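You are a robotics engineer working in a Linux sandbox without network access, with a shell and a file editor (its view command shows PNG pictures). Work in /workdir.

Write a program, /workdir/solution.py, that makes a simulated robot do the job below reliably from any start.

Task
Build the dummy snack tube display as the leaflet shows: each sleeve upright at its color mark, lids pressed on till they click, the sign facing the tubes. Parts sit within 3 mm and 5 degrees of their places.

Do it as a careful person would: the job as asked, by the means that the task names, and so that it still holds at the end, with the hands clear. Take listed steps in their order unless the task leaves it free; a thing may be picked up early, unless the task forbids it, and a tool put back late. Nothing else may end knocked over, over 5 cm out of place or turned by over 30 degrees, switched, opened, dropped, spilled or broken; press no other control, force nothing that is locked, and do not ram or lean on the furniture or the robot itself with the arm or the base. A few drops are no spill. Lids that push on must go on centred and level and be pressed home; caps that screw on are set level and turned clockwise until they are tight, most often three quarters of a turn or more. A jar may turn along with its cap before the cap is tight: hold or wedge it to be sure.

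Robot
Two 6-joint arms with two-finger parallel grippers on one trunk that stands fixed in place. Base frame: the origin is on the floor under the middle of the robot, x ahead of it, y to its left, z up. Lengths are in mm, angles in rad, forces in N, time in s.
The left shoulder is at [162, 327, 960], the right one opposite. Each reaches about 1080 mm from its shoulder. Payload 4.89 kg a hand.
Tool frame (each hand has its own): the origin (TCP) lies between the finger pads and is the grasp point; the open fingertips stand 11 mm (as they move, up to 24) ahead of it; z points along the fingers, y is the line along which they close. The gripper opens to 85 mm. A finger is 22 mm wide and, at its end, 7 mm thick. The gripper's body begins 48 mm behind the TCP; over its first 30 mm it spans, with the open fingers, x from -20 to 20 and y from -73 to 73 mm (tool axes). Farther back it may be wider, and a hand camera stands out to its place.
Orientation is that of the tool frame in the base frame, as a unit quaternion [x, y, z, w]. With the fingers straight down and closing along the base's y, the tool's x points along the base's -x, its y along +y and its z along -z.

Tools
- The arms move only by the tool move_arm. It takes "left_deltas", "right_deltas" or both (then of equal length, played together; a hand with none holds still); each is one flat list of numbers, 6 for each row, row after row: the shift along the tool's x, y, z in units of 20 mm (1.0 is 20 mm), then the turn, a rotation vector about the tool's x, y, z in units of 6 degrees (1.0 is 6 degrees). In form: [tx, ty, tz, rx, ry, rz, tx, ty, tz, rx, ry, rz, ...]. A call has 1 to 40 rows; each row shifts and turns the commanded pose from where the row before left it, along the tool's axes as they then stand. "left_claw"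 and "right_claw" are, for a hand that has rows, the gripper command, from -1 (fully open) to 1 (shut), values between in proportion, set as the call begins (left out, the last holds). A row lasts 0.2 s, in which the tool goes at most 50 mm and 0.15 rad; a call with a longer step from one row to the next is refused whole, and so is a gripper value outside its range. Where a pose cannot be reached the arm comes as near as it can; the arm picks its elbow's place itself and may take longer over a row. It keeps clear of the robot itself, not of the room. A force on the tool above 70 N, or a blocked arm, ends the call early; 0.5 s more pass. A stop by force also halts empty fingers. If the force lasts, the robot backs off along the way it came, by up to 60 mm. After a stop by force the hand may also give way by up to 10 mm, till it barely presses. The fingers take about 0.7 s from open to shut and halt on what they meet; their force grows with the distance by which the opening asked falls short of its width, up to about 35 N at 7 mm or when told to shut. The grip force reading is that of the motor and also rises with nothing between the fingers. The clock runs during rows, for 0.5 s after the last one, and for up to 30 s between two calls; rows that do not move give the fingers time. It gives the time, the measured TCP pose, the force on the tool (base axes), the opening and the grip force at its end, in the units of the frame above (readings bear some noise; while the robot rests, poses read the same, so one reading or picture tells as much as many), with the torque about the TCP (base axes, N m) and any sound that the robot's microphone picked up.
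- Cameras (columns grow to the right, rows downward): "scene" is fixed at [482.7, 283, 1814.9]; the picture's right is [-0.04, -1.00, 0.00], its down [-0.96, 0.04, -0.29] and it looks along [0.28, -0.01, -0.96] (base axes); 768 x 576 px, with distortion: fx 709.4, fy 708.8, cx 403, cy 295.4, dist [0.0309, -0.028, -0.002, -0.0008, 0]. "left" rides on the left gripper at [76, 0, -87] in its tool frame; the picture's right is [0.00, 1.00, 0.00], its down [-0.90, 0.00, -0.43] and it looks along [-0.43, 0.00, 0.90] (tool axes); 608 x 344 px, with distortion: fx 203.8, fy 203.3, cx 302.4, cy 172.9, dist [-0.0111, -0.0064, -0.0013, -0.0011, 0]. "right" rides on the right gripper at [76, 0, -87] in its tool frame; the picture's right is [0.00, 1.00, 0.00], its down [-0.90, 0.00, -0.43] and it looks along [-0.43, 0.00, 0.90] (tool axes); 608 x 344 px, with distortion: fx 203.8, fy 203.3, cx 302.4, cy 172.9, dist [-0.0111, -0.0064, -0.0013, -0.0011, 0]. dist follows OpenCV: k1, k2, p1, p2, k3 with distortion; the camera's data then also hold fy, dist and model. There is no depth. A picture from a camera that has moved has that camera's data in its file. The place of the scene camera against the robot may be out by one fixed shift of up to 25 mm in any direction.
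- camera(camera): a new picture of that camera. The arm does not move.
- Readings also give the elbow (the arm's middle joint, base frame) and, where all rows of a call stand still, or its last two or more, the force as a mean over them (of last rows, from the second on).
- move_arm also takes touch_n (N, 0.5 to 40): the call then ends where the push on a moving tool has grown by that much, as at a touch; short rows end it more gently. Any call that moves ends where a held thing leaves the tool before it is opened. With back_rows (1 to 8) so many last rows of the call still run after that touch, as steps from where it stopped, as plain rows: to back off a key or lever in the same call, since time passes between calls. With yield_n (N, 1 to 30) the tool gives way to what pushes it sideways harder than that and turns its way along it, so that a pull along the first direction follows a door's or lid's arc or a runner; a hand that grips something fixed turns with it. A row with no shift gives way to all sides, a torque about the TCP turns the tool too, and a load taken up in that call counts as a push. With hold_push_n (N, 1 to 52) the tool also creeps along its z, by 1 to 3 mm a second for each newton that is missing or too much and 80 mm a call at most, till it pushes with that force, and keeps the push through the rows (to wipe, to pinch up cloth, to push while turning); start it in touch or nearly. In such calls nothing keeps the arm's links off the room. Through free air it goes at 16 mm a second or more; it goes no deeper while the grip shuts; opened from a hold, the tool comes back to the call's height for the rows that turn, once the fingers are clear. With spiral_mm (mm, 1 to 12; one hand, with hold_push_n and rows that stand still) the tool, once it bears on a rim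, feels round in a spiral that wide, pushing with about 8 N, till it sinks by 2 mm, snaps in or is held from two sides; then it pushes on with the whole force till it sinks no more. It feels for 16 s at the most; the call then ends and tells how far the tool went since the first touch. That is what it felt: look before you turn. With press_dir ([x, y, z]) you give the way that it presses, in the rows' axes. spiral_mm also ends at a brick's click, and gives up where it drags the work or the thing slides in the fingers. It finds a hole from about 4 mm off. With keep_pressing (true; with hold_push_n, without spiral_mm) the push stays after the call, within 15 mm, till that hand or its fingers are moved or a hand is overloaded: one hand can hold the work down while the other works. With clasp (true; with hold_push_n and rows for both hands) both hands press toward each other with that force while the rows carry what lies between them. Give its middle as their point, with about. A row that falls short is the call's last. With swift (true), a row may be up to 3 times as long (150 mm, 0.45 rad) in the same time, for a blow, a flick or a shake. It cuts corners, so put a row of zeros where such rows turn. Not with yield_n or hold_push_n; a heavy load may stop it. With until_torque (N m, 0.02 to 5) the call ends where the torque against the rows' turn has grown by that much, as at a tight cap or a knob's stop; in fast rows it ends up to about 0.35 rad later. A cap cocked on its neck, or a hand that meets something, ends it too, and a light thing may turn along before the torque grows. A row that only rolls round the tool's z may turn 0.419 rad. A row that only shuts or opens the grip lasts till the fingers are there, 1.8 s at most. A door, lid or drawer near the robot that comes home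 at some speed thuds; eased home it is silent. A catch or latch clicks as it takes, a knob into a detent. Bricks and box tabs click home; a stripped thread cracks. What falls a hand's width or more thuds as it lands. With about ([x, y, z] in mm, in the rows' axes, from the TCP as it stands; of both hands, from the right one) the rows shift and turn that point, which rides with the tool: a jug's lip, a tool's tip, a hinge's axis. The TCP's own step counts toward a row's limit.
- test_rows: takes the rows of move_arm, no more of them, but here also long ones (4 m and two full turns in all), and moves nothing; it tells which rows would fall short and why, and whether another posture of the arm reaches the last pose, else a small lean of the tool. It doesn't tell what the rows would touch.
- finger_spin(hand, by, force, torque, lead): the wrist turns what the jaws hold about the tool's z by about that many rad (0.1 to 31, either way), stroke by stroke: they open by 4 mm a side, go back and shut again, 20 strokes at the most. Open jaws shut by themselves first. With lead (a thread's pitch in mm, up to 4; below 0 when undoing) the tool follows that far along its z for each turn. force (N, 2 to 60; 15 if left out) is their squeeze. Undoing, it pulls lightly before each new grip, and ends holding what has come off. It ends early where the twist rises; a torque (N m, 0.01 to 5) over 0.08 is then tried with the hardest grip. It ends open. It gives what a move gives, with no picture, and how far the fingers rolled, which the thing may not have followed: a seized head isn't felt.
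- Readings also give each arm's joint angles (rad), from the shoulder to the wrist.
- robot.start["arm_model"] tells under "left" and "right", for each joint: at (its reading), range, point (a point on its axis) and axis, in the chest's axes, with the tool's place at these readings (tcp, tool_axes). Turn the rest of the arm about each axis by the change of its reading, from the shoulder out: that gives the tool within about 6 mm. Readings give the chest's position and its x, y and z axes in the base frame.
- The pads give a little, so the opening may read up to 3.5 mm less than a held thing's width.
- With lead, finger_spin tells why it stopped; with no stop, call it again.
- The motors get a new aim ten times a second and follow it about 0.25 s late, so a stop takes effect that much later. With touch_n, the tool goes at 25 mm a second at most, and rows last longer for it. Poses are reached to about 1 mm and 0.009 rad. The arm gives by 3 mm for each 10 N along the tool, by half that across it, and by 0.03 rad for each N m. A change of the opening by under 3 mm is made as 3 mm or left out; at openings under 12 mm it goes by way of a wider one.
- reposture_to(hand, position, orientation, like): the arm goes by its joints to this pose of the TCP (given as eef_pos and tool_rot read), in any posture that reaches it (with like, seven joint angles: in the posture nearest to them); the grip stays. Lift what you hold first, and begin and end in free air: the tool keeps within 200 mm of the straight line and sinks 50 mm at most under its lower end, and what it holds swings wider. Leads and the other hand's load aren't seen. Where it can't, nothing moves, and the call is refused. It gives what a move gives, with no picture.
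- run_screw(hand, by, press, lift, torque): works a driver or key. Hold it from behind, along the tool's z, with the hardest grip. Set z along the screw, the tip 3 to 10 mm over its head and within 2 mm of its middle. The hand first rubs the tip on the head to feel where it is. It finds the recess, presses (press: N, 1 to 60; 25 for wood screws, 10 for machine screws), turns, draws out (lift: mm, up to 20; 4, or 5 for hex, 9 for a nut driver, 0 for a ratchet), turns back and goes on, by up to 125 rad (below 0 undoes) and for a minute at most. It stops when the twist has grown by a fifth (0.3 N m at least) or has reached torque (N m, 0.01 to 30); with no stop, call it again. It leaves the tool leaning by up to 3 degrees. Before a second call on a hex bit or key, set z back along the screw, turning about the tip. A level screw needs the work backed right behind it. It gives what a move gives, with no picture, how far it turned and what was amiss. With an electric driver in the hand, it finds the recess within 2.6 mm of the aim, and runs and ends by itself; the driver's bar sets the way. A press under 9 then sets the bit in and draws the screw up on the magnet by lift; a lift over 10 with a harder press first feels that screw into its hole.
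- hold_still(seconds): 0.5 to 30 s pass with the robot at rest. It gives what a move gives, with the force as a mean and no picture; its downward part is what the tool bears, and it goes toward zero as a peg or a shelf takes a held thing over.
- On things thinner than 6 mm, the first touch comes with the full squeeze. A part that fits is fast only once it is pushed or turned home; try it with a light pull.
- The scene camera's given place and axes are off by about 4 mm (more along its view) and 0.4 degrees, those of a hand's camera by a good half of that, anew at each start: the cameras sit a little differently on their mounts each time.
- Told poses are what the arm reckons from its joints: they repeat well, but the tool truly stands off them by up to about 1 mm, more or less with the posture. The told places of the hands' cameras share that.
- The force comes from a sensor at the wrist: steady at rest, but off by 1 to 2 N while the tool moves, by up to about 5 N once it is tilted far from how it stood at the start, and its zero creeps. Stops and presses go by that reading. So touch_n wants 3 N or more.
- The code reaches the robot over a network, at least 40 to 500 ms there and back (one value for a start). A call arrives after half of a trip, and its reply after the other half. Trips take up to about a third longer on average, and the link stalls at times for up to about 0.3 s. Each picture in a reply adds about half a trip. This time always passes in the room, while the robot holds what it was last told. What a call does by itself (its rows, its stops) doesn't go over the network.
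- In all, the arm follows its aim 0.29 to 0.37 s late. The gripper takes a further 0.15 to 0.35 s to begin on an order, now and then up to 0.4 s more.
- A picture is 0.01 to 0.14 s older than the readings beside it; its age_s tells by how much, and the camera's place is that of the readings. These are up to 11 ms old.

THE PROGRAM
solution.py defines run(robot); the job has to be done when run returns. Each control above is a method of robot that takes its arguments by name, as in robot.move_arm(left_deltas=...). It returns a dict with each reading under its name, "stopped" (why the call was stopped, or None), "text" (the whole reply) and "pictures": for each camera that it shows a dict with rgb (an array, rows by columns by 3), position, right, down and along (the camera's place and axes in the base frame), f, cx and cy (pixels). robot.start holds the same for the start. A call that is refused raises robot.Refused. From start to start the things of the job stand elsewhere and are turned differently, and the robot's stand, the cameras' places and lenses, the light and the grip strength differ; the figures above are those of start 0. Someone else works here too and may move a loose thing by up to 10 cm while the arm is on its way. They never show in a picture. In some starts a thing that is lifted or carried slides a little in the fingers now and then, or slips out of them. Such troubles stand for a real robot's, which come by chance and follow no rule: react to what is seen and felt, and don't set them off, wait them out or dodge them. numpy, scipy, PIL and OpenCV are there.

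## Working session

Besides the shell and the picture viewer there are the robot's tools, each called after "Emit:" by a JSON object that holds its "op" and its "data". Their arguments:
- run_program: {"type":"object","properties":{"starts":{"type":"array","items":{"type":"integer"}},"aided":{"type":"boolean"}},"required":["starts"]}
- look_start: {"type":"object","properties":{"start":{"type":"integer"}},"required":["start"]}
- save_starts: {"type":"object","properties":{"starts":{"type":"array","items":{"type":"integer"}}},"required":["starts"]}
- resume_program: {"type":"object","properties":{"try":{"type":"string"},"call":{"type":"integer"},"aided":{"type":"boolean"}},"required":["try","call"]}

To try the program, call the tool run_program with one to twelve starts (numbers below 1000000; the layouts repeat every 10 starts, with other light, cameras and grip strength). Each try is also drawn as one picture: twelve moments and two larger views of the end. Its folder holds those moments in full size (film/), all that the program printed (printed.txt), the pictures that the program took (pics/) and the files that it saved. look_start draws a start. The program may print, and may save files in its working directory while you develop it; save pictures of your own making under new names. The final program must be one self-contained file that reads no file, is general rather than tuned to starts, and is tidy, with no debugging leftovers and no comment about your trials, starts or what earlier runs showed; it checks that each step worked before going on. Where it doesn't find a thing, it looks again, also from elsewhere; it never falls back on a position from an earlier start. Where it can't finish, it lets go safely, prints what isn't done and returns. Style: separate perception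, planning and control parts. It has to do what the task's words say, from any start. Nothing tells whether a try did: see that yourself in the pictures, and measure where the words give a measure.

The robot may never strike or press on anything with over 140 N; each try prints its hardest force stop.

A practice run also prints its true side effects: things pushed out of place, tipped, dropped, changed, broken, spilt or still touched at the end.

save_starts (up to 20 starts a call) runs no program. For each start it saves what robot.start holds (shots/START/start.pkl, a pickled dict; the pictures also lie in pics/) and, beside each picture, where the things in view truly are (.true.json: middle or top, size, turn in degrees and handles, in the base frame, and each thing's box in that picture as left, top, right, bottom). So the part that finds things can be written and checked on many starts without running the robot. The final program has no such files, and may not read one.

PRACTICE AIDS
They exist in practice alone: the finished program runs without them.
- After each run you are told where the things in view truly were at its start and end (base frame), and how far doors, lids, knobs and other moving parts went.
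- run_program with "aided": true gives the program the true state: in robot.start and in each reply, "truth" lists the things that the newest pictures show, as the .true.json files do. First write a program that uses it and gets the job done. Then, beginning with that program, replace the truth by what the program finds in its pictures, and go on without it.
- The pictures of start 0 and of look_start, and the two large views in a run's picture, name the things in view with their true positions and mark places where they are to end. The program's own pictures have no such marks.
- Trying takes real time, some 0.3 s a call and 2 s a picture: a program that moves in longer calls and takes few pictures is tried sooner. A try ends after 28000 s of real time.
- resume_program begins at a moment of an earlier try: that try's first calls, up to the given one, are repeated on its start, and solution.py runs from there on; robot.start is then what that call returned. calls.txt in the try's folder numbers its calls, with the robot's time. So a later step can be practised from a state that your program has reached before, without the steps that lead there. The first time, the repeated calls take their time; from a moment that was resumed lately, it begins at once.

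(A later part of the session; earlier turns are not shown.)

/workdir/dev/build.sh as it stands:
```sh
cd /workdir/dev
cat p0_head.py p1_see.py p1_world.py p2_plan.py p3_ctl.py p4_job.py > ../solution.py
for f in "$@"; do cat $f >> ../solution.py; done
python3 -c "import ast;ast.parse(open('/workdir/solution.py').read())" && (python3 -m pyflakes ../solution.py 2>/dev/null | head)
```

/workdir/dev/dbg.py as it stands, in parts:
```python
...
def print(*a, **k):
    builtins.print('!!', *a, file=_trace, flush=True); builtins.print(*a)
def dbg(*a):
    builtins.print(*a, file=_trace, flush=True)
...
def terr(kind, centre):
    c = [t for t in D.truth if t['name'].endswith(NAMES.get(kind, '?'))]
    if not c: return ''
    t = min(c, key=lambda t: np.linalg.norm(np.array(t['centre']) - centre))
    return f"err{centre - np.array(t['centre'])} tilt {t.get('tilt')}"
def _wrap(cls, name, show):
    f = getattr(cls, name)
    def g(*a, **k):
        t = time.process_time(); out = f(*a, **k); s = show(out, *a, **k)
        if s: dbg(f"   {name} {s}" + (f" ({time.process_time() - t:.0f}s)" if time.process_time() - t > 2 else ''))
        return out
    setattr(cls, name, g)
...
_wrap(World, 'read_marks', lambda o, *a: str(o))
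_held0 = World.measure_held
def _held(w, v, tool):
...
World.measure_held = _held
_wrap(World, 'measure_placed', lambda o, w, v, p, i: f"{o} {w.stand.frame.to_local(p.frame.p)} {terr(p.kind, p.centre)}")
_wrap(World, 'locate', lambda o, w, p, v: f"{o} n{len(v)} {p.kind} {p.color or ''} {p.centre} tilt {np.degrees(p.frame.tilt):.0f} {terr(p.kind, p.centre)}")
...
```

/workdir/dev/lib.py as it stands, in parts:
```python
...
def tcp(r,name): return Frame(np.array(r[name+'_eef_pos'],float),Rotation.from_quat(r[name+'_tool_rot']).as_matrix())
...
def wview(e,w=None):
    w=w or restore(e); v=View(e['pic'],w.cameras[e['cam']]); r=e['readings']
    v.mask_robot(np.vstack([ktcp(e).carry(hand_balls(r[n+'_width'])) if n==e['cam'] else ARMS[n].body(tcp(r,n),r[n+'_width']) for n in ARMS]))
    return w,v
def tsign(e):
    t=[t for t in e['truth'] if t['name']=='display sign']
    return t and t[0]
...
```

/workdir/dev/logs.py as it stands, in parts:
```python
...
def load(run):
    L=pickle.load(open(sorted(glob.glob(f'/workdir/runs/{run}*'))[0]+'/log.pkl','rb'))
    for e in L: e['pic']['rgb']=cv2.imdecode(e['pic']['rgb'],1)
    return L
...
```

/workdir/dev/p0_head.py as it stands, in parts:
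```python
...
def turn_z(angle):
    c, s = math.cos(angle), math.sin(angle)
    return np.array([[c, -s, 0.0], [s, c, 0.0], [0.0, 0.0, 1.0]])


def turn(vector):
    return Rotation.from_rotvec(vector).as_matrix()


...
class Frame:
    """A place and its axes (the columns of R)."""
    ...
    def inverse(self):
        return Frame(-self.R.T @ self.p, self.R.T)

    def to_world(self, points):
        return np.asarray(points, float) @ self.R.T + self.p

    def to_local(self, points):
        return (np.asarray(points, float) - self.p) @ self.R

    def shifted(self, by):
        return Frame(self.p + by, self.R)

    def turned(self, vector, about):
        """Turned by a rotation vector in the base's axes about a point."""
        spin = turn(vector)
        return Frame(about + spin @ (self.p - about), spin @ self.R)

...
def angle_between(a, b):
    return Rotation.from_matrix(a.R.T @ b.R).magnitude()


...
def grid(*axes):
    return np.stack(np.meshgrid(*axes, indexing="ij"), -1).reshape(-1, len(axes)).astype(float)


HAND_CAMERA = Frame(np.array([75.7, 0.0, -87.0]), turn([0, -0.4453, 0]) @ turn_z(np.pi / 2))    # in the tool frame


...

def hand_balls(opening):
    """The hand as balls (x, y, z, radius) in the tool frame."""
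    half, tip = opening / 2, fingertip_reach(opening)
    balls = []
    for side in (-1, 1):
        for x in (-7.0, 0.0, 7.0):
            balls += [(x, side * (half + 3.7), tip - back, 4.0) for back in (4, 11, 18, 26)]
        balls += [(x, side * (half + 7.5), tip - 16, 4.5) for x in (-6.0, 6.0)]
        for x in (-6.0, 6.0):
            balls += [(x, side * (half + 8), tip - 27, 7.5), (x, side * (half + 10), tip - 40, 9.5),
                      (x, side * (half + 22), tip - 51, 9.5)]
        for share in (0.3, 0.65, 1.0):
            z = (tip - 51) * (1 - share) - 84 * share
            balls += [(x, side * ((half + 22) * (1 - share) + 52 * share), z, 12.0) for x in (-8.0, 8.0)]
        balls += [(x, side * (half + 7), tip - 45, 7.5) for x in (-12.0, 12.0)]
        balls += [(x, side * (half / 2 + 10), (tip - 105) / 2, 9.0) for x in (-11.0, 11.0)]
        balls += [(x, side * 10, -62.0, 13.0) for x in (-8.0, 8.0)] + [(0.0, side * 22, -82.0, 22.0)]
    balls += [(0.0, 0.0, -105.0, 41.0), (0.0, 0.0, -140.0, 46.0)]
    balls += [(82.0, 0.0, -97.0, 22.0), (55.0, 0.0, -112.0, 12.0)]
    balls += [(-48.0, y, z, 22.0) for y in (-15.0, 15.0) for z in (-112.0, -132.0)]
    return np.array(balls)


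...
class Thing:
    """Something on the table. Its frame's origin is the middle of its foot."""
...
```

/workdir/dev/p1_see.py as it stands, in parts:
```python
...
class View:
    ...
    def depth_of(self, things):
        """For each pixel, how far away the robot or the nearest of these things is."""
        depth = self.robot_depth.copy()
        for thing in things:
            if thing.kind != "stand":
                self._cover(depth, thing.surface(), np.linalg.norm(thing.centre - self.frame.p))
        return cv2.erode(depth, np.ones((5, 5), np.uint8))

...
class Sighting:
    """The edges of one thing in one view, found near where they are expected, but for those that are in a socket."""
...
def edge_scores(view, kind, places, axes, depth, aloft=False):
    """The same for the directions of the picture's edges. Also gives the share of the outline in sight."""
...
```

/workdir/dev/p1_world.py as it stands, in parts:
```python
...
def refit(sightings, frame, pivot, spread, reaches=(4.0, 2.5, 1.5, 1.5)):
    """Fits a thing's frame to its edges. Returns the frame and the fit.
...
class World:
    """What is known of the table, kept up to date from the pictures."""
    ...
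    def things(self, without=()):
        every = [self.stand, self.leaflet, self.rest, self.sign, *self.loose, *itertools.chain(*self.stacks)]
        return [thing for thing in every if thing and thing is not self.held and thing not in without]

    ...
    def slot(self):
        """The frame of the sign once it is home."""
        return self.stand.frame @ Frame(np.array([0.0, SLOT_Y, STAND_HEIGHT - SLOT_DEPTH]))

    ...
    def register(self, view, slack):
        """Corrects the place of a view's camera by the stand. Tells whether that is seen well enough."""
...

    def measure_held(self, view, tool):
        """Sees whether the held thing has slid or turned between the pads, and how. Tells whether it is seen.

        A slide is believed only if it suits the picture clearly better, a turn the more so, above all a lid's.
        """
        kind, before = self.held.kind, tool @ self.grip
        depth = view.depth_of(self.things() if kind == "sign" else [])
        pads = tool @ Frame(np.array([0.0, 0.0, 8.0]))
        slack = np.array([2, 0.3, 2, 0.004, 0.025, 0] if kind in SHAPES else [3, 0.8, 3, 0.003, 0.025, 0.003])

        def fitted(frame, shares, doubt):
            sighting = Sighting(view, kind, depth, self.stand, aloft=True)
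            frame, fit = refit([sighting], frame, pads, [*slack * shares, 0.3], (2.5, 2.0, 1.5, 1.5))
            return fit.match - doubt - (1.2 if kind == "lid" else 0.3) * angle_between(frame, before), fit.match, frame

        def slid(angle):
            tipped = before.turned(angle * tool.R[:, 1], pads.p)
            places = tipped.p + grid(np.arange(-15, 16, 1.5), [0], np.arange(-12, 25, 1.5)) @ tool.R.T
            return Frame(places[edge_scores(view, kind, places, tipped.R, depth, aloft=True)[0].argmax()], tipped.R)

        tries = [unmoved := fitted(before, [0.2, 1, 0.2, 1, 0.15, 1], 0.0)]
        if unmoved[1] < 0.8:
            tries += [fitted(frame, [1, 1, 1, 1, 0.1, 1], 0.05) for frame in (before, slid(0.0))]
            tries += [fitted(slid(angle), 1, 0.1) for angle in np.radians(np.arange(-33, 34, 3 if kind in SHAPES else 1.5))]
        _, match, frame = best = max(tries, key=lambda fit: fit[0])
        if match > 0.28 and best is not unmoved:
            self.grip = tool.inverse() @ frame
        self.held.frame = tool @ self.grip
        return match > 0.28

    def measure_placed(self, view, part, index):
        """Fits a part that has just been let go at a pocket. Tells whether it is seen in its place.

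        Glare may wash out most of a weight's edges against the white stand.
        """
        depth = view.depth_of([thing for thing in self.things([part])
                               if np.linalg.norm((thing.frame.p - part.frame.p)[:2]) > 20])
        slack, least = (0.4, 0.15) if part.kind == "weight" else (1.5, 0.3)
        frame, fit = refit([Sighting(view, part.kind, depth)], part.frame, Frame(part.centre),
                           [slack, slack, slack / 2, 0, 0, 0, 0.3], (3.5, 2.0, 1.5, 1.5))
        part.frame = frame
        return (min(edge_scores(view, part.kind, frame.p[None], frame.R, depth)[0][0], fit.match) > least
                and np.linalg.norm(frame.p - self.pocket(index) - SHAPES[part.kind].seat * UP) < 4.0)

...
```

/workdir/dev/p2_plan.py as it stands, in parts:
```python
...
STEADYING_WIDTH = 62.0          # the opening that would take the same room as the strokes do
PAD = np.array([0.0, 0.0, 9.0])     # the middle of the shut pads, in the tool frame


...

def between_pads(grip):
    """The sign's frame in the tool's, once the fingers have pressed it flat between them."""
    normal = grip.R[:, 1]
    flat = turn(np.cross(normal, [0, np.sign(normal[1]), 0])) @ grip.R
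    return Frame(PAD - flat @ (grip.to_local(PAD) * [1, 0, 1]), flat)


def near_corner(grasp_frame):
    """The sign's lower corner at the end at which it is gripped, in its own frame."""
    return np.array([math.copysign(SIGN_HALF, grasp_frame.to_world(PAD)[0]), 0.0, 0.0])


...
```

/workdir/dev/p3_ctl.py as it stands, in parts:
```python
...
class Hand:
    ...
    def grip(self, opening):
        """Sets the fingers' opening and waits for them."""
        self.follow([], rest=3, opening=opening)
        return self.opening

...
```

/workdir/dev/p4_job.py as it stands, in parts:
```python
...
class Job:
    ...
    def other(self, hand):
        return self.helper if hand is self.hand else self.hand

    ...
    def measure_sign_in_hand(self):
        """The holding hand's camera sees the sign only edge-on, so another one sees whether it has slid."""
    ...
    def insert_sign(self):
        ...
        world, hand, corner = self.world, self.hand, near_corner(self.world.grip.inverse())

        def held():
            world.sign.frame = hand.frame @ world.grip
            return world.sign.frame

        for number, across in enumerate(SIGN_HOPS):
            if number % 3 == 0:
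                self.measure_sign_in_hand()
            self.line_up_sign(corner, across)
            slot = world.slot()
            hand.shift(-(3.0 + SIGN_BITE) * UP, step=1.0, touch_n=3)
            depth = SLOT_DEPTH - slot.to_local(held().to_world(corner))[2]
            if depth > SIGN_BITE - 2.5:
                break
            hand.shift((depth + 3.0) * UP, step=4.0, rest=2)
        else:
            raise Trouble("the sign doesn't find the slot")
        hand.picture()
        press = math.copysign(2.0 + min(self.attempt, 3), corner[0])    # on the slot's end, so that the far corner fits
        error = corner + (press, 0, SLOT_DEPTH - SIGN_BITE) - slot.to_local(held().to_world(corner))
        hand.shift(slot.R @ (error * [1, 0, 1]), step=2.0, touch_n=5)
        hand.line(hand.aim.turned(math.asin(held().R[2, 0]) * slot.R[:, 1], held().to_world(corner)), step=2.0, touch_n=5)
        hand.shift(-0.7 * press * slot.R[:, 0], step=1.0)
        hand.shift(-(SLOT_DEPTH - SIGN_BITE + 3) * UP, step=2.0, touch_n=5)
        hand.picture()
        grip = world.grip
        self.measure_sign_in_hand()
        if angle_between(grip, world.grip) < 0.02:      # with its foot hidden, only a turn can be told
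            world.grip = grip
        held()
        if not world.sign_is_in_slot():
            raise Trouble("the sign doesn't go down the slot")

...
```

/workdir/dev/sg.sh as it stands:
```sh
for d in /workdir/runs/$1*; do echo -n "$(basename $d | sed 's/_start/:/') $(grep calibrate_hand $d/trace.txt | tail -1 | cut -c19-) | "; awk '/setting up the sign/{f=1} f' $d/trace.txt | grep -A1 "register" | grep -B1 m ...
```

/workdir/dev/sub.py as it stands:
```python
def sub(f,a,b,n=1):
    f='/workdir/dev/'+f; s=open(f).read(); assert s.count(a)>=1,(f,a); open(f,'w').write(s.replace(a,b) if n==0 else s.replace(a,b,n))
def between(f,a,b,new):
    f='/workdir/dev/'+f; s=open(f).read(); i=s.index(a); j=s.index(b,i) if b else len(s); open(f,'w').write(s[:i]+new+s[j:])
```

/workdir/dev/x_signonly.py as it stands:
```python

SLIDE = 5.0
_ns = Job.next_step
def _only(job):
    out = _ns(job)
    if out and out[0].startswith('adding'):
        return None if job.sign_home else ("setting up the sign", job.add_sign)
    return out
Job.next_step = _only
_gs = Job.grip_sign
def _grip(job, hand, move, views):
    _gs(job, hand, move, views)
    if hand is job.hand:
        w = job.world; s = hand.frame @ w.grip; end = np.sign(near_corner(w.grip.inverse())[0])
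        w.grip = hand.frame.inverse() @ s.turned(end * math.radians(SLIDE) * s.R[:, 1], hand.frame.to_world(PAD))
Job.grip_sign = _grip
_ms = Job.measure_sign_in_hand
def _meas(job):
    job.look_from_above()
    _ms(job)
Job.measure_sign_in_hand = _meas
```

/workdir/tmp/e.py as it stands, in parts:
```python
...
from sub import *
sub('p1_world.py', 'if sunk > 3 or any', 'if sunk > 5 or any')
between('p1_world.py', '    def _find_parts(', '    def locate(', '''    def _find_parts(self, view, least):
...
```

```bash
cd /workdir/dev; grep -n "measure_held" p*.py; python3 - <<'E'
from sub import *
between('p1_world.py','''    def measure_held(self, view, tool):''','''    def measure_placed(''','''    def measure_held(self, view, tool):
        """Sees whether the held part has slid or turned between the pads, and how. Tells whether it is seen.

        A slide is believed only if it suits the picture clearly better, a turn the more so, above all a lid's.
        """
        kind, before, depth = self.held.kind, tool @ self.grip, view.robot_depth
        pads, slack = tool @ Frame(np.array([0.0, 0.0, 8.0])), np.array([2, 0.3, 2, 0.004, 0.025, 0])

        def fitted(frame, shares, doubt):
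            sighting = Sighting(view, kind, depth, self.stand, aloft=True)
            frame, fit = refit([sighting], frame, pads, [*slack * shares, 0.3], (2.5, 2.0, 1.5, 1.5))
            return fit.match - doubt - (1.2 if kind == "lid" else 0.3) * angle_between(frame, before), fit.match, frame

        def slid(angle):
            tipped = before.turned(angle * tool.R[:, 1], pads.p)
            places = tipped.p + grid(np.arange(-15, 16, 1.5), [0], np.arange(-12, 25, 1.5)) @ tool.R.T
            return Frame(places[edge_scores(view, kind, places, tipped.R, depth, aloft=True)[0].argmax()], tipped.R)

        tries = [unmoved := fitted(before, [0.2, 1, 0.2, 1, 0.15, 1], 0.0)]
        if unmoved[1] < 0.8:
            tries += [fitted(frame, [1, 1, 1, 1, 0.1, 1], 0.05) for frame in (before, slid(0.0))]
            tries += [fitted(slid(angle), 1, 0.1) for angle in np.radians(np.arange(-33, 34, 3))]
        _, match, frame = best = max(tries, key=lambda fit: fit[0])
        if match > 0.28 and best is not unmoved:
            self.grip = tool.inverse() @ frame
        self.held.frame = tool @ self.grip
        return match > 0.28

    def measure_held_sign(self, view, tool):
        """The same for the sign. Held off its middle, it is much more likely to turn than to slide."""
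        before, pads = tool @ self.grip, tool @ Frame(PAD)
        sighting = Sighting(view, "sign", view.depth_of(self.things()), self.stand, aloft=True)
        slides = [np.zeros(3)] + [way * before.R[:, axis] for axis in (0, 2) for way in (-8, -4, 4, 8)]

        def fitted(angle, slide):
            frame, fit = refit([sighting], before.turned(angle * tool.R[:, 1], pads.p).shifted(slide), pads,
                               [0.7, 0.8, 0.7, 0.003, 0.015 if angle else 0.004, 0.003, 0.3], (2.5, 2.0, 1.5, 1.5))
            doubt = 0.08 * bool(angle) + 0.3 * abs(angle) + 0.17 * slide.any()
            return fit.match * (fit.count > 40) - doubt, frame

        score, frame = unmoved = fitted(0.0, slides[0])
        if score < 0.6:
            score, frame = max((fitted(angle, slide) for angle in np.radians(np.arange(-15, 16, 1.5)) for slide in slides),
                               key=lambda fit: fit[0])
        if score > max(unmoved[0], 0.25):
            self.grip = between_pads(tool.inverse() @ frame)
        self.held.frame = tool @ self.grip

''')
E
grep -n "def depth_of" -A14 p1_see.py
cat > t_sg.py <<'E'
from lib import *
import copy,time
from multiprocessing import Pool
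C=pickle.load(open('/workdir/tmp/sg.pkl','rb'))
def case(c):
    n,i,e=c
    w,v=wview(e); t=tsign(e)
    if not t or not w.register(v,v.calibration.slack): return n,i,'noreg'
    tool=tcp(e['readings'],w.holder); s=tool@w.grip; err=np.linalg.norm(Thing('sign',s).centre-t['centre'])
    post=w.slot().to_local(t['centre'])[2]<100; g0=w.grip; end=np.sign(near_corner(g0.inverse())[0]); cor=near_corner(g0.inverse())
    out=f"{n[:3]}:{n[9:]} {i} {e['cam'][0]} {'post' if post else 'pre '} e{err:.1f}:"
    if err>2:
        w.measure_held_sign(v,tool); return out+f" -> {np.linalg.norm(w.held.centre-t['centre']):.1f}"
    for a,d in [(0,(0,0,0)),(3,(0,0,0)),(5.3,(0,0,1)),(0,(0,0,6)),(2,(4,0,2))][:2 if post else 5]:
        w.grip=tool.inverse()@s.turned(end*math.radians(a)*s.R[:,1],tool.to_world(PAD)).shifted(s.R@np.array(d,float))
        w.measure_held_sign(v,tool); out+=f" {np.linalg.norm(w.held.frame.to_world(cor)-s.to_world(cor)):.0f}"
    return out
t0=time.time()
with Pool(2) as p: R=p.map(case,C)
for k in range(0,len(R),4): print(' | '.join(map(str,R[k:k+4])))
print(time.time()-t0)
E
OMP_NUM_THREADS=1 timeout 570 python3 t_sg.py
```

```text
p1_world.py:435:    def measure_held(self, view, tool):
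p4_job.py:281:                self.world.measure_held(self.look(hand), hand.frame)
p4_job.py:304:            if not world.measure_held(view, hand.frame):
p4_job.py:334:                world.measure_held(self.look(hand), hand.frame)
p4_job.py:396:                world.measure_held(view, self.other(hand).frame)
p4_job.py:450:        if world.register(view, view.calibration.slack) and world.measure_held(view, self.hand.frame):
120:    def depth_of(self, things):
121-        """For each pixel, how far away the robot or the nearest of these things is."""
122-        depth = self.robot_depth.copy()
123-        for thing in things:
124-            if thing.kind != "stand":
125-                self._cover(depth, thing.surface(), np.linalg.norm(thing.centre - self.frame.p))
126-        return cv2.erode(depth, np.ones((5, 5), np.uint8))
127-
128-    def unhidden(self, local, depth):
129-        pixels = self.lens(local)
130-        return (self.inside(pixels) & (local[..., 2] > 20)
131-                & (np.linalg.norm(local, axis=-1) < self.at(depth, pixels)))
132-
133-    def find_edges(self, pixels, normals, tints, reach):
134-        """Looks along each normal for an edge whose inner side has more of the tint.
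026:40 94 r pre  e1.1: 0 1 1 1 2 | 026:40 99 r post e0.3: 0 1 | 026:41 90 r pre  e0.6: 0 1 1 2 2 | 026:41 95 r post e1.0: 0 1
026:42 94 r pre  e0.7: 0 0 0 1 2 | 026:42 99 r post e0.9: 0 3 | 026:44 148 r pre  e0.6: 0 0 1 0 2 | 026:44 153 r post e0.6: 0 1
026:45 100 r pre  e1.0: 0 1 1 1 1 | 026:45 105 r post e1.3: 0 1 | 026:46 130 r pre  e5.5: -> 1.3 | 026:46 136 r post e1.6: 0 1
031:48 50 l pre  e0.3: 0 1 1 2 1 | 031:48 55 l post e0.7: 0 0 | 032:44 106 r pre  e0.5: 0 2 1 2 0 | 032:44 111 r post e1.0: 0 1
032:47 99 l pre  e1.4: 0 0 1 6 2 | 032:47 104 l post e0.7: 0 1 | 032:49 106 r pre  e0.9: 0 3 3 2 1 | 032:49 111 r post e0.8: 0 3
036:51 169 r pre  e1.0: 0 0 0 1 1 | 036:51 175 r post e1.3: 0 1 | 036:52 128 r pre  e0.6: 0 0 0 1 2 | 036:52 133 r post e0.4: 0 9
036:55 142 r pre  e1.0: 0 1 1 1 1 | 036:55 148 r post e1.5: 0 1 | 036:56 125 r pre  e1.0: 0 1 2 6 2 | 036:56 130 r post e0.6: 0 2
037:54 142 r pre  e1.1: 0 3 3 3 4 | 037:54 147 r post e0.8: 4 4 | 037:57 126 l pre  e0.8: 0 0 1 6 2 | 037:57 131 l post e0.9: 0 2
037:58 153 l pre  e1.1: 0 2 2 2 3 | 037:58 158 l post e0.5: 0 2 | 037:59 135 r pre  e1.2: 0 2 2 2 3 | 037:59 140 r post e1.1: 0 2
038:46 20 r pre  e1.0: 0 4 3 6 2 | 038:46 25 r post e0.7: 0 0 | 040:50 96 r pre  e1.1: 0 1 1 1 2 | 040:50 101 r post e0.5: 0 9
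041:60 94 r pre  e0.9: 0 1 0 6 2 | 041:60 100 r post e0.8: 0 2 | 041:61 99 r pre  e0.7: 0 0 1 1 1 | 041:61 104 r post e0.7: 0 1
041:62 106 r pre  e0.4: 0 1 0 1 2 | 041:62 111 r post e0.5: 0 9 | 041:64 110 r pre  e1.3: 0 1 0 1 2 | 041:64 115 r post e0.7: 0 1
041:65 101 r pre  e1.1: 0 1 1 1 1 | 041:65 107 r post e0.8: 0 1 | 041:65 137 r pre  e1.1: 0 1 1 1 2 | 041:65 142 r post e1.5: 0 2
041:66 97 r pre  e0.7: 0 5 5 6 6 | 041:66 103 r post e2.3: -> 2.2 | 041:66 104 r pre  e8.2: -> 10.3 | 041:66 109 r post e2.7: -> 2.7
041:66 110 r pre  e14.6: -> 14.6 | 041:66 116 r post e3.4: -> 3.4 | 041:67 133 l pre  e0.8: 0 4 4 6 3 | 041:67 138 l post e3.8: -> 3.8
041:68 97 l pre  e0.6: 0 2 1 1 2 | 041:68 103 l post e0.4: 0 1 | 041:69 98 r pre  e0.5: 0 2 1 1 2 | 041:69 103 r post e0.9: 0 0
042:65 102 r pre  e0.8: 0 1 1 1 1 | 042:65 108 r post e0.2: 0 1 | 042:66 99 r pre  e0.7: 0 1 1 6 2 | 042:66 104 r post e0.7: 0 1
042:67 104 l pre  e0.2: 0 1 1 7 2 | 042:67 109 l post e0.6: 0 0 | 044:70 133 r pre  e0.3: 0 1 2 6 3 | 044:70 139 r post e0.6: 0 9
044:71 135 r pre  e8.0: -> 0.7 | 044:71 141 r post e0.4: 0 1 | 044:72 124 r pre  e1.1: 0 0 0 1 3 | 044:72 129 r post e1.2: 0 1
044:75 151 r pre  e0.6: 0 1 1 2 2 | 044:75 156 r post e0.6: 0 1 | 044:77 145 l pre  e0.2: 0 1 3 6 2 | 044:77 150 l post e0.6: 0 0
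045:63 27 s pre  e9.6: -> 1.5 | 045:63 33 s post e3.2: -> 3.2 | 045:73 25 s pre  e10.2: -> 1.2 | 045:73 31 s post e0.8: 0 1
045:83 27 s pre  e9.1: -> 1.3 | 045:83 28 r pre  e9.9: -> 1.1 | 045:83 33 s post e0.6: 0 9 | 045:83 34 r post e0.6: 0 2
045:93 27 s pre  e11.1: -> 1.0 | 045:93 33 s post e5.1: -> 5.1 | 045:93 35 s pre  e12.1: -> 9.6 | 045:93 42 s post e7.2: -> 7.2
045:93 44 s pre  e14.7: -> 14.7 | 045:93 51 s post e6.7: -> 6.7 | 045:93 53 s pre  e12.4: -> 12.4 | 045:93 60 s post e5.0: -> 5.0
220.68618607521057
```

```bash
cd /workdir/dev; python3 - <<'E'
from sub import *
sub('p1_world.py','tool @ self.grip, view.robot_depth','tool @ self.grip, view.depth_of([])')
sub('p4_job.py','world.measure_held(view, self.other(hand).frame)','world.measure_held_sign(view, self.other(hand).frame)')
sub('p4_job.py','''        if world.register(view, view.calibration.slack) and world.measure_held(view, self.hand.frame):
            world.grip = between_pads(world.grip)
''','''        if world.register(view, view.calibration.slack):
            world.measure_held_sign(view, self.hand.frame)
''')
sub('p4_job.py','''        grip = world.grip
        self.measure_sign_in_hand()
        if angle_between(grip, world.grip) < 0.02:      # with its foot hidden, only a turn can be told
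            world.grip = grip
        held()
''','''        held()
        self.measure_sign_in_hand()
''')
sub('p2_plan.py','''PAD = np.array([0.0, 0.0, 9.0])     # the middle of the shut pads, in the tool frame
''','')
bp='''def between_pads(grip):
    """The sign's frame in the tool's, once the fingers have pressed it flat between them."""
    normal = grip.R[:, 1]
    flat = turn(np.cross(normal, [0, np.sign(normal[1]), 0])) @ grip.R
    return Frame(PAD - flat @ (grip.to_local(PAD) * [1, 0, 1]), flat)


'''
sub('p2_plan.py',bp,'')
sub('p0_head.py','''def hand_balls(opening):''',bp+'''def hand_balls(opening):''')
sub('p0_head.py','''HAND_CAMERA = Frame(np.array([75.7, 0.0, -87.0]), turn([0, -0.4453, 0]) @ turn_z(np.pi / 2))    # in the tool frame
''','''# In the tool frame: the hand's camera and the middle of the shut pads.
HAND_CAMERA = Frame(np.array([75.7, 0.0, -87.0]), turn([0, -0.4453, 0]) @ turn_z(np.pi / 2))
PAD = np.array([0.0, 0.0, 9.0])
''')
s=open('dbg.py').read()
a=s.index("_held0 = World.measure_held"); b=s.index("_wrap(World, 'measure_placed'")
s=s[:a]+'''def _mk_held(name):
    f = getattr(World, name)
    def _held(w, v, tool):
        g = w.grip; o = f(w, v, tool)
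        dbg(f"   measure_held {o} " + ('same' if w.grip is g else f"SLID {w.grip.p - g.p} {np.degrees(angle_between(w.grip, g)):.1f}") + ' ' + terr(w.held.kind, w.held.centre))
        return o
    setattr(World, name, _held)
_mk_held('measure_held'); _mk_held('measure_held_sign')
'''+s[b:]
open('dbg.py','w').write(s)
E
sed -i 's/measure_held True /measure_held None /' sg.sh; sed -n 1,28p p1_see.py; sed -n 76,176p p1_world.py; sed -n 218,342p p1_world.py
```

```text
# ======================================================================================
# Perception
# ======================================================================================

ANY_TINT = (0.0, 0.0, 0.0)
BRIGHT = (0.58, 0.58, 0.58)
DARK = (-0.58, -0.58, -0.58)
YELLOW = (0.55, 0.55, -0.63)
WARM = (0.71, 0.0, -0.71)
PINK = (0.71, -0.71, 0.0)
HUES = {"yellow": (42, 72, 0.18), "wood": (16, 54, 0.24), "green": (85, 170, 0.3), "pink": (300, 358, 0.3),
        "blue": (198, 245, 0.35)}     # from, to (degrees) and the least saturation
SLIVER = 0.015      # the angle under which a face's two edges run together


def camera_frame(picture):
    axes = np.array([picture["right"], picture["down"], picture["along"]], float).T
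    return Frame(np.array(picture["position"], float), Rotation.from_matrix(axes).as_matrix())


@dataclass
class Calibration:
    """A camera's true frame in the told one, and by how much what it shows may still be out."""
    slack: float
    correction: Frame = ORIGIN


class World:
    """What is known of the table, kept up to date from the pictures."""

    def __init__(self):
        self.table_z = NOMINAL_TABLE_Z
        self.cameras = {"scene": Calibration(30.0), "left": Calibration(2.5), "right": Calibration(2.5)}
        self.stand = self.leaflet = self.rest = self.sign = None
        self.stand_home = None          # the stand's frame as measured from many sides
        self.marks = None               # the colour at each pocket
        self.loose = []                 # the parts that are not yet in the display
        self.stacks = ([], [], [])      # the parts at each pocket, from the bottom up
        self.held = self.holder = self.grip = None      # a thing, the hand's name, its frame in the tool's
        self.last_seen = None           # the place of the thing that was last missed
        self.fell_from = 0.0            # the height of its top over the table
        self.ruled_out = []             # (kind, place) of what looked like a part and was none
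        self.trodden = []               # places on which things have stood: the table spans them

    def things(self, without=()):
        every = [self.stand, self.leaflet, self.rest, self.sign, *self.loose, *itertools.chain(*self.stacks)]
        return [thing for thing in every if thing and thing is not self.held and thing not in without]

    def lacking(self, kind):
        """How many parts of a kind are unaccounted for."""
        return 3 - sum(thing.kind == kind for thing in itertools.chain(self.loose, *self.stacks))

    def is_complete(self):
        return self.stand and self.sign and not any(self.lacking(kind) for kind in SHAPES)

    def headroom(self):
        """The height over the table below which there may be something that is not where it is thought to be."""
        if not (self.sign and self.sign.sure):
            return SIGN_HEIGHT + 40
        if self.marks is None or self.is_complete() and all(part.sure for part in self.loose):
            return PART_HEIGHT + 18
        return max(PART_HEIGHT + STAND_HEIGHT, self.fell_from) + 15

    def open_pockets(self, kind):
        """Those at which a part of this kind comes next."""
        return [index for index, stack in enumerate(self.stacks) if len(stack) == list(SHAPES).index(kind)]

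    def pocket(self, index):
        """The middle of a pocket's floor."""
        return self.stand.frame.to_world([POCKET_X[index], POCKET_Y, STAND_HEIGHT - POCKET_DEPTH])

    def seat(self, index, kind):
        """Where the foot of the next part at a pocket belongs: centred on the part that is there."""
        stack = self.stacks[index]
        middle = stack[-1].frame.p if stack else self.pocket(index)
        return np.r_[middle[:2], self.pocket(index)[2] + SHAPES[kind].seat]

    def slot(self):
        """The frame of the sign once it is home."""
        return self.stand.frame @ Frame(np.array([0.0, SLOT_Y, STAND_HEIGHT - SLOT_DEPTH]))

    def ground(self, step, near=None, within=750.0):
        """A grid of points on the table's plane, or on the stand where that is."""
        if self.stand is None:
            return grid(np.arange(350, 1200, step), np.arange(-1150, 1150, step), [self.table_z])
        offsets = grid(*[np.arange(-within, within, step)] * 2, [0])
        return self.ground_under((self.stand.frame.p if near is None else near)
                                 + offsets[np.linalg.norm(offsets, axis=1) < within])

    def ground_under(self, points, inset=0.0):
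        """The points of the table, or of the stand's top, under these."""
        below = points * [1, 1, 0] + self.table_z * UP
        return below + np.multiply.outer(self.stand.distance(below + STAND_HEIGHT / 2 * UP) < -inset, STAND_HEIGHT * UP)

    def stands_free(self, part):
        """Whether a part stands upright on the table."""
        return part.frame.tilt < 0.01 and abs(part.frame.p[2] - self.table_z) < 1.5

    def move_stand(self, frame):
        """The parts in the display go along."""
        change = frame @ self.stand.frame.inverse()
        for thing in [self.stand, *itertools.chain(*self.stacks)]:
            thing.frame = change @ thing.frame

    def take_up(self, thing, holder, grip):
        self.held, self.holder, self.grip = thing, holder, grip

    def let_go(self):
        """Takes note that the held thing is out of the fingers, and returns it."""
        thing = self.held
        self.held = self.holder = self.grip = None
        return thing

    def doubt(self, thing):
        """Takes note that a thing may have been moved, or have fallen from where it was."""
        thing.sure, self.last_seen = False, thing.centre
        self.fell_from = thing.surface()[:, 2].max() - self.table_z

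    def stack(self, part, index):
        part.sure = True
        self.loose.remove(part)
        self.stacks[index].append(part)

    def unstack(self, index):
        self.loose.append(self.stacks[index].pop())
        self.doubt(self.loose[-1])

    # ---- finding what is not known

    def locate(self, part, views):
        """Finds how a doubted part lies, near where it was. If it is not there, it is unaccounted for."""
        kind, shape = part.kind, SHAPES[part.kind]
        stacked = [other for other in itertools.chain(*self.stacks) if other.kind != kind]
        depths = [view.depth_of(self.things([part, *stacked])) for view in views]
        tries = []
        for rough in self._rough_frames(part, views, depths):
            for frame in (rough, rough @ upside_down(shape.height))[:1 + (shape.height > 40)]:
                guess = Thing(kind, frame, 1.0)
                guess.frame = refit([Sighting(view, kind, depth) for view, depth in zip(views, depths)], frame,
                                    Frame(guess.centre, frame.R), [3, 3, 3, 0.1, 0.1, 0, 0.3], (3.0, 2.0, 1.5, 1.5))[0]
                tries.append((self._credit(guess, views, depths), guess))
        score, guess = max(tries, key=lambda pair: pair[0])
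        if score < STILL_THERE:
            self.loose.remove(part)
            self.ruled_out.append((kind, part.centre))
            return False
        part.error, part.sure, part.votes = 1.0, True, guess.votes
        self.ruled_out.clear()
        for index in self.open_pockets(kind):
            if self.is_seated(guess, index):
                part.frame = Frame(np.r_[guess.frame.p[:2], self.seat(index, kind)[2]])
                self.stack(part, index)
                return True
        part.frame = self._settled(guess, views, depths)
        return True

    def check_ends(self, part, views):
        """Turns a part's frame end for end if the views show it so. Tells whether they are clear about that."""
        evidence = sum(end_evidence(view, part, view.depth_of(self.things([part]))) for view in views)
        if evidence < 0:
            part.frame = part.frame @ upside_down(SHAPES[part.kind].height)
        return abs(evidence) > 0.6

    def is_seated(self, part, index):
        """Whether a part is home at a pocket. A weight on the pocket's rim is only a little higher, at one side."""
        off = part.frame.p - self.seat(index, part.kind)
        highest = off[2] + SHAPES[part.kind].radius * math.sin(part.frame.tilt)
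        return (part.upright and np.linalg.norm(off) < 3.5 and (part.kind != "weight" or highest < 2.6)
                and (part.kind != "sleeve" or part.color == self.marks[index]))

    def _rough_frames(self, part, views, depths):
        """Frames that suit the views: bred from ways to rest, to be seated or to lean, and from any pose at all."""
        kind, ground = part.kind, self.ground(4.0, part.centre, 135.0)
        groups = [[frame for view, depth in zip(views, depths) for _, frame in find(view, kind, ground, depth, tilt, 2)]
                  for tilt in (0.0,) + FALLEN_TILTS[kind]]
        groups += [[Frame(self.seat(index, kind)) for index in self.open_pockets(kind)],
                   [frame for frame in leaning(kind, self.stand) if math.dist(frame.p[:2], part.centre[:2]) < 150]]
        for group in filter(None, groups):
            yield swarm(views, depths, kind, np.array([Thing(kind, frame).centre for frame in group]),
                        np.array([frame.R[:, 2] for frame in group]))
        random = np.random.default_rng(0)
        centres = np.r_[part.centre[:2], self.table_z] + random.uniform((-90, -90, 8), (90, 90, 160), (30000, 3))
        yield swarm(views, depths, kind, centres, random.normal(size=centres.shape))

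    def _credit(self, guess, views, depths):
        """How well a guess at a part suits the views; nothing if it can't be so.

        Glare may wash out an upright part in one of the views. Any other pose has to suit them all.
        """
        if guess.kind == "lid" and guess.frame.tilt > np.pi / 2:
            guess.frame = guess.frame @ upside_down(SHAPES["lid"].height)
        points = guess.surface()
        sunk = (np.maximum(self.ground_under(points, 4.0)[:, 2] - POCKET_DEPTH, self.table_z) - points[:, 2]).max()
        seated = any(self.is_seated(guess, index) for index in self.open_pockets(guess.kind))
        known = any(other.kind == guess.kind and other.sure and other.distance(guess.centre) < 3 for other in self.things())
        if known or not seated and sunk > (3.5 if guess.kind == "weight" else 5):
            return 0.0
        scores, shares = np.array(sorted(rate(view, guess.kind, guess.frame, depth) for view, depth in zip(views, depths))).T
        score = np.average(scores, weights=np.minimum(np.arange(len(scores)) + 0.5, 1))
        if guess.frame.tilt > 0.2:
            score = (scores[shares > 0.6] + 0.15).min(initial=score)
        if guess.kind == "sleeve":
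            guess.votes = sum(side_colors(view, guess, depth) for view, depth in zip(views, depths))
            if guess.color is None:
                return 0.0
        return score + 0.15 * math.tanh(sum(end_evidence(view, guess, depth) for view, depth in zip(views, depths)))

    def _settled(self, part, views, depths):
        """A part's frame, set right on the ground if the views agree with that."""
        kind, frame = part.kind, Frame(part.frame.p, axes_along(part.frame.R[:, 2]))
        for tilt in (0.0, np.pi / 2, np.pi):
            rested = Thing(kind, resting(kind, self.ground_under(part.centre), frame.yaw, tilt))
            askew, gap = abs(frame.tilt - tilt), np.linalg.norm(rested.centre - part.centre)
            if askew < 0.15 and gap < 7:
                rested.frame = refit([Sighting(view, kind, depth) for view, depth in zip(views, depths)], rested.frame,
                                     Frame(rested.centre), [4, 4, 0, 0, 0, 0.1 * math.sin(tilt), 0.3])[0]
                poorer = self._credit(part, views, depths) - self._credit(rested, views, depths)
                if poorer < 0.05 or askew < 0.07 and gap < 2.5:
                    return rested.frame
        return frame

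    # ---- following what is known

    def measure(self, view, part, least_share=0.45):
        """Fits a resting part anew. Tells whether it is there, or None if too little of it is in sight."""
        depth, error = view.depth_of(self.things([part])), view.error(part.frame.p)
        if rate(view, part.kind, part.frame, depth)[1] < least_share:
            return None
        slack = 1.5 * max(min(part.error, 5.0), min(error, 5.0)) + 1
        pixels = slack * view.focal[0] / np.linalg.norm(part.centre - view.frame.p)
        frame, fit = refit([Sighting(view, part.kind, depth)], part.frame, Frame(part.centre),
                           [slack, slack, 0, 0, 0, 0 if part.upright else 0.1, 0.3], (np.clip(pixels, 3, 7), 2.5, 1.5, 1.5))
        score, share = rate(view, part.kind, frame, depth)
        if score < STILL_THERE and (fit.match < 0.55 or error > 1.5):
            return False if share > 0.75 and score < 0.25 and fit.match < 0.45 else None
        if error <= part.error + 0.3 or np.linalg.norm(frame.p - part.frame.p) > slack:
            part.frame, part.error = frame, error
        if part.kind == "sleeve":
            part.votes = part.votes + side_colors(view, part, depth)
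        return True

    def review(self, view):
        """Checks the loose parts that are well in sight, doubting those that are gone. Returns those seen."""
        seen = []
        for part in self.loose:
            near = part is not self.held and part.sure and view.error(part.frame.p) < view.calibration.slack + 4
            there = self.measure(view, part) if near else None
            if there:
                seen.append(part)
            elif there is False:
                self.doubt(part)
        return seen
```

```bash
cd /workdir/dev; sed -i 's/^    job.look_from_above()$/    pass/' x_signonly.py; sh build.sh dbg.py x_signonly.py
```

```text
(no output)
```

Emit:
{"op": "run_program", "data": {"starts": [93,66,74], "aided": true}}

```text
start 93: the program ran to its end; ended at 224 s after 103 calls; force stops 0; side effects: none; picture: runs/046_start93/film.png
truly, at the start (base frame, mm): display stand middle [851.0, 446.0, 751.0], turned -91.0 degrees; ballast weight middle [656.0, 307.0, 754.0], turned 160.0 degrees; wooden core middle [972.0, 466.0, 781.0], turned 116.0 degrees; green sleeve middle [710.0, 441.0, 783.0], turned 141.0 degrees; ballast weight middle [756.0, 173.0, 754.0], turned -173.0 degrees; wooden core middle [973.0, 265.0, 781.0], turned -42.0 degrees; pink sleeve middle [856.0, 688.0, 783.0], turned -175.0 degrees; ballast weight middle [909.0, 168.0, 754.0], turned 94.0 degrees; wooden core middle [986.0, 665.0, 781.0], turned -162.0 degrees; blue sleeve middle [690.0, 585.0, 783.0], turned -99.0 degrees; display sign middle [796.0, -123.0, 835.0], turned -146.0 degrees; tube lid middle [700.0, 14.0, 747.0], turned -34.0 degrees; tube lid middle [823.0, 87.0, 747.0], turned -166.0 degrees; tube lid middle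 [998.0, 71.0, 747.0], turned 53.0 degrees; mold panel middle [818.0, -443.0, 773.0], turned 0.0 degrees; mold panel middle [818.0, -407.0, 773.0], turned 0.0 degrees
truly, at the end (base frame, mm): display stand middle [851.0, 446.0, 751.0], turned -91.0 degrees; ballast weight middle [656.0, 307.0, 754.0], turned 160.0 degrees; wooden core middle [972.0, 466.0, 781.0], turned 116.0 degrees; green sleeve middle [710.0, 441.0, 783.0], turned 141.0 degrees; ballast weight middle [756.0, 173.0, 754.0], turned -173.0 degrees; wooden core middle [973.0, 265.0, 781.0], turned -42.0 degrees; pink sleeve middle [856.0, 688.0, 783.0], turned -175.0 degrees; ballast weight middle [909.0, 168.0, 754.0], turned 94.0 degrees; wooden core middle [986.0, 665.0, 781.0], turned -162.0 degrees; blue sleeve middle [690.0, 585.0, 783.0], turned -99.0 degrees; display sign middle [896.0, 446.0, 836.0], turned -91.0 degrees; tube lid middle [700.0, 14.0, 747.0], turned -34.0 degrees; tube lid middle [823.0, 87.0, 747.0], turned -166.0 degrees; tube lid middle [998.0, 71.0, 747.0], turned 53.0 degrees
setting up the sign: the sign can't be taken
setting up the sign: the sign can't be taken
Not done: weight 1, weight 2, weight 3, core 1, core 2, core 3, sleeve 1, sleeve 2, sleeve 3, lid 1, lid 2, lid 3, the press on lid 1, the press on lid 2, the press on lid 3.
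t=224 cpu=34 pics=44

start 66: the program ran to its end; ended at 231 s after 87 calls; force stops 0; side effects: none; picture: runs/046_start66/film.png
truly, at the start (base frame, mm): display stand middle [811.0, 315.0, 751.0], turned -96.0 degrees; ballast weight middle [741.0, 103.0, 754.0], turned 85.0 degrees; wooden core middle [688.0, 439.0, 781.0], turned 8.0 degrees; green sleeve middle [883.0, 671.0, 783.0], turned 86.0 degrees; ballast weight middle [668.0, 287.0, 754.0], turned -87.0 degrees; wooden core middle [787.0, 562.0, 781.0], turned -103.0 degrees; pink sleeve middle [869.0, 553.0, 783.0], turned 1.0 degrees; ballast weight middle [951.0, 268.0, 754.0], turned -89.0 degrees; wooden core middle [970.0, 517.0, 781.0], turned -147.0 degrees; blue sleeve middle [687.0, 550.0, 783.0], turned -56.0 degrees; display sign middle [775.0, -130.0, 835.0], turned 157.0 degrees; tube lid middle [678.0, -18.0, 747.0], turned 162.0 degrees; tube lid middle [805.0, 21.0, 747.0], turned -95.0 degrees; tube lid middle [913.0, 104.0, 747.0], turned -164.0 degrees; sign rest middle [776.0, -128.0, 750.0], turned -113.0 degrees
truly, at the end (base frame, mm): display stand middle [811.0, 315.0, 751.0], turned -96.0 degrees; ballast weight middle [741.0, 103.0, 754.0], turned 85.0 degrees; wooden core middle [688.0, 439.0, 781.0], turned 8.0 degrees; green sleeve middle [883.0, 671.0, 783.0], turned 86.0 degrees; ballast weight middle [668.0, 287.0, 754.0], turned -87.0 degrees; wooden core middle [787.0, 562.0, 781.0], turned -103.0 degrees; pink sleeve middle [869.0, 553.0, 783.0], turned 1.0 degrees; ballast weight middle [951.0, 268.0, 754.0], turned -89.0 degrees; wooden core middle [970.0, 517.0, 781.0], turned -147.0 degrees; blue sleeve middle [687.0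, 550.0, 783.0], turned -56.0 degrees; display sign middle [855.0, 311.0, 836.0], turned -96.0 degrees; tube lid middle [678.0, -18.0, 747.0], turned 162.0 degrees; tube lid middle [805.0, 21.0, 747.0], turned -95.0 degrees; tube lid middle [913.0, 104.0, 747.0], turned -164.0 degrees
setting up the sign: the sign can't be taken
Not done: weight 1, weight 2, weight 3, core 1, core 2, core 3, sleeve 1, sleeve 2, sleeve 3, lid 1, lid 2, lid 3, the press on lid 1, the press on lid 2, the press on lid 3.
t=230 cpu=33 pics=36

start 74: the program ran to its end; ended at 249 s after 99 calls; force stops 0; side effects: none; picture: runs/046_start74/film.png
truly, at the start (base frame, mm): display stand middle [847.0, 307.0, 751.0], turned -68.0 degrees; ballast weight middle [649.0, 112.0, 754.0], turned -71.0 degrees; wooden core middle [666.0, 577.0, 781.0], turned 133.0 degrees; green sleeve middle [862.0, 606.0, 783.0], turned 169.0 degrees; ballast weight middle [671.0, 280.0, 754.0], turned 72.0 degrees; wooden core middle [687.0, 428.0, 781.0], turned -167.0 degrees; pink sleeve middle [969.0, 567.0, 783.0], turned 15.0 degrees; ballast weight middle [992.0, 2.0, 754.0], turned -50.0 degrees; wooden core middle [884.0, 501.0, 781.0], turned 166.0 degrees; blue sleeve middle [693.0, 665.0, 783.0], turned -46.0 degrees; display sign middle [916.0, -115.0, 835.0], turned -150.0 degrees; tube lid middle [768.0, 102.0, 747.0], turned -73.0 degrees; tube lid middle [707.0, -15.0, 747.0], turned 174.0 degrees; tube lid middle [892.0, 10.0, 747.0], turned 164.0 degrees; mold panel middle [818.0, -479.0, 773.0], turned 0.0 degrees; mold panel middle [818.0, -443.0, 773.0], turned 0.0 degrees
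truly, at the end (base frame, mm): display stand middle [847.0, 307.0, 751.0], turned -68.0 degrees; ballast weight middle [649.0, 112.0, 754.0], turned -71.0 degrees; wooden core middle [666.0, 577.0, 781.0], turned 133.0 degrees; green sleeve middle [862.0, 606.0, 783.0], turned 169.0 degrees; ballast weight middle [671.0, 280.0, 754.0], turned 72.0 degrees; wooden core middle [687.0, 428.0, 781.0], turned -167.0 degrees; pink sleeve middle [969.0, 567.0, 783.0], turned 15.0 degrees; ballast weight middle [992.0, 2.0, 754.0], turned -50.0 degrees; wooden core middle [884.0, 501.0, 781.0], turned 166.0 degrees; blue sleeve middle [693.0, 665.0, 783.0], turned -46.0 degrees; display sign middle [889.0, 324.0, 836.0], turned -68.0 degrees; tube lid middle [768.0, 102.0, 747.0], turned -73.0 degrees; tube lid middle [707.0, -15.0, 747.0], turned 174.0 degrees; tube lid middle [892.0, 10.0, 747.0], turned 164.0 degrees
Not done: weight 1, weight 2, weight 3, core 1, core 2, core 3, sleeve 1, sleeve 2, sleeve 3, lid 1, lid 2, lid 3, the press on lid 1, the press on lid 2, the press on lid 3.
t=248 cpu=36 pics=39
```

```bash
cd /workdir/dev; cat ../runs/0{36,37,38,40,41,42,43,44}*/printed.txt | grep -v "^t=" | sed 's/FAULT.*/FAULT/' | cut -c1-110 | sort | uniq -c | sort -rn | head -40; for s in 93 66; do awk '/setting up the sign/{f=1} f' ../runs/046_start$s/trace.txt | grep -E "^!!|^---|measure_held|measure_sign|grip_sign.*open=0" | sed -e 's/  */ /g' | cut -c1-130 | uniq | head -20; done
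```

```text
     40 The display is built.
     22 adding a core: FAULT
     16 adding a sleeve: FAULT
     15 adding a lid: FAULT
     14 adding a weight: FAULT
      9 setting a core upright: the core can't be taken
      7 setting a lid upright: the lid can't be taken
      5 setting up the sign: the sign doesn't go down the slot
      3 setting up the sign: the sign is not where it was
      3 setting a weight upright: the weight is not where it was
      3 adding a weight: the weight is no longer there
      2 setting a weight upright: the weight is no longer there
      2 setting a core upright: the fingers met something on their way to the core
      2 setting a core upright: FAULT
      2 adding a weight: stopped in row 5 (right hand): the held thing left the tool; the commanded pose is now the me
      2 adding a lid: the lid is no longer there
      2 adding a core: the core has slid far in the fingers
      1 solution.py:1688: UserWarning: Gimbal lock detected. Setting third angle to zero since it is not possible to u
      1 setting a weight upright: stopped in row 3 (left hand): the held thing left the tool; the commanded pose is no
      1 setting a weight upright: FAULT
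      1 setting a sleeve upright: FAULT
      1 setting a core upright: the core is not where it was
      1 setting a core upright: the core is no longer there
      1 adding a weight: the weight is not where it was
      1 adding a weight: the weight has left the fingers
      1 adding a weight: the stand has been moved
      1 adding a weight: stopped in row 7 (left hand): the held thing left the tool; the commanded pose is now the mea
      1 adding a weight: stopped in row 5 (left hand): the held thing left the tool; the commanded pose is now the mea
      1 adding a weight: stopped in row 4 (right hand): the held thing left the tool; the commanded pose is now the me
      1 adding a sleeve: the sleeve is not where it was
      1 adding a sleeve: stopped in row 29 (right hand): the held thing left the tool; the commanded pose is now the m
      1 adding a lid: the lid doesn't sit right
      1 adding a lid: the fingers met something on their way to the lid
      1 adding a core: the core is not where it was
      1 adding a core: stopped in row 8 (left hand): the held thing left the tool; the commanded pose is now the measu
      1 Not done: weight 1, weight 3, core 1, core 2, core 3, sleeve 1, sleeve 2, sleeve 3, lid 1, lid 2, lid 3, the p
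      1 Not done: lid 1, the press on lid 1, the sign.
      1 Not done: core 1, core 3, sleeve 1, sleeve 2, sleeve 3, lid 1, lid 2, lid 3, the press on lid 1, the press on 
      1   costs = grasp.cost + taking.min(0)[:, None] + giving + turning_costs(arm, picks, hovers)
!! setting up the sign: the sign can't be taken
--- step 2 call 33: getting clear
--- step 3 call 33: adding a weight
 measure_sign True [ 795.2 -122.6 835.3] yaw -145.6 tilt 2.1 err[-0.8 0.4 0.3] tilt 2
!! setting up the sign: the sign can't be taken
--- step 4 call 37: getting clear
--- step 5 call 37: adding a weight
 measure_sign True [ 795.1 -122.6 835.3] yaw -145.6 tilt 2.0 err[-0.9 0.4 0.3] tilt 2
 measure_sign True [ 795.6 -122.6 834.8] yaw -145.8 tilt 2.2 err[-0.4 0.4 -0.2] tilt 2
 . 117.9 fetch_sign/grip_sign r n3 open=0 p[855.4 -86.3 917.1] e[ 0.3 -0.2 0.1] r[ 2 1 -2] F[-0.1 -0.1 -0.2] T[ 4 0 -2] w3.0/27.3 
 measure_held None same err[-1.5 1. -0.1] tilt 0
 measure_sign True [702.1 97.7 856.2] yaw 140.3 tilt 0.2 err[0.1 0.7 0.2] tilt 0
 measure_sign True [702.2 97.8 856.4] yaw 140.3 tilt 0.2 err[0.2 0.8 0.4] tilt 0
 . 145.0 fetch_sign/grip_sign l n3 open=0 p[633. 155.4 936.2] e[ 0.4 0. -1.1] r[ 0 -2 -1] F[ 1.1 -1. 0.4] T[12 22 -2] w3.0/26.8 
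 # 27 scene insert_sign/measure_sign_in_hand cpu 30
 measure_held None SLID [25.5 0. -0.4] 8.1 err[0. 0.4 0.2] tilt 2
 # 33 scene insert_sign/measure_sign_in_hand cpu 33
 measure_held None same err[ 0.4 -0.6 -0.1] tilt 0
 measure_sign True [896. 446.5 837.3] yaw -90.9 tilt 0.5 err[-0. 0.5 1.3] tilt 0
--- step 6 call 102: adding a weight
!! setting up the sign: the sign can't be taken
--- step 2 call 34: getting clear
--- step 3 call 34: adding a weight
 measure_sign True [ 775. -131.1 835.3] yaw 157.4 tilt 2.1 err[ 0. -1.1 0.3] tilt 2
 measure_sign True [ 775.3 -130.7 836. ] yaw 157.3 tilt 1.8 err[ 0.3 -0.7 1. ] tilt 2
 . 132.7 fetch_sign/grip_sign l n3 open=0 p[ 710. -106.2 918.5] e[ 0.1 -0. 0.3] r[ 0 -2 0] F[0.2 0.6 1.3] T[-9 0 1] w2.8/29.8 
 . 149.5 measure_sign_in_hand/look_at r n39 p[661.9 276. 955. ] e[ 0.5 0.4 -0. ] r[ 1 -1 1] F[-0.1 0.7 -3.8] T[ -1 -35 -4] w85.0/0
 # 20 right measure_sign_in_hand/look_at cpu 27
 measure_held None SLID [13.7 0. 7.7] 5.0 err[-0.1 0.2 -0.2] tilt 5
 . 178.6 measure_sign_in_hand/look_at r n40 p[679.9 74.9 929.1] e[-77.9 -62.6 -26.2] r[ 0 -3 960] F[-3. -1.4 -0.6] T[ 13 -16 -49] 
 . 181.6 measure_sign_in_hand/look_at r n10 p[757.3 137.9 955.6] e[-0.5 0.4 0.3] r[ 0 -5 2] F[-2.2 -1.3 -3.2] T[ 41 -25 -14] w85.0
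 # 25 right measure_sign_in_hand/look_at cpu 32
 measure_held None same err[-0.1 -0.2 -0.1] tilt 0
 measure_sign True [855.3 310.3 836.6] yaw -95.7 tilt 1.5 err[ 0.3 -0.7 0.6] tilt 1
--- step 4 call 86: adding a weight
!! Not done: weight 1, weight 2, weight 3, core 1, core 2, core 3, sleeve 1, sleeve 2, sleeve 3, lid 1, lid 2, lid 3, the press on
```

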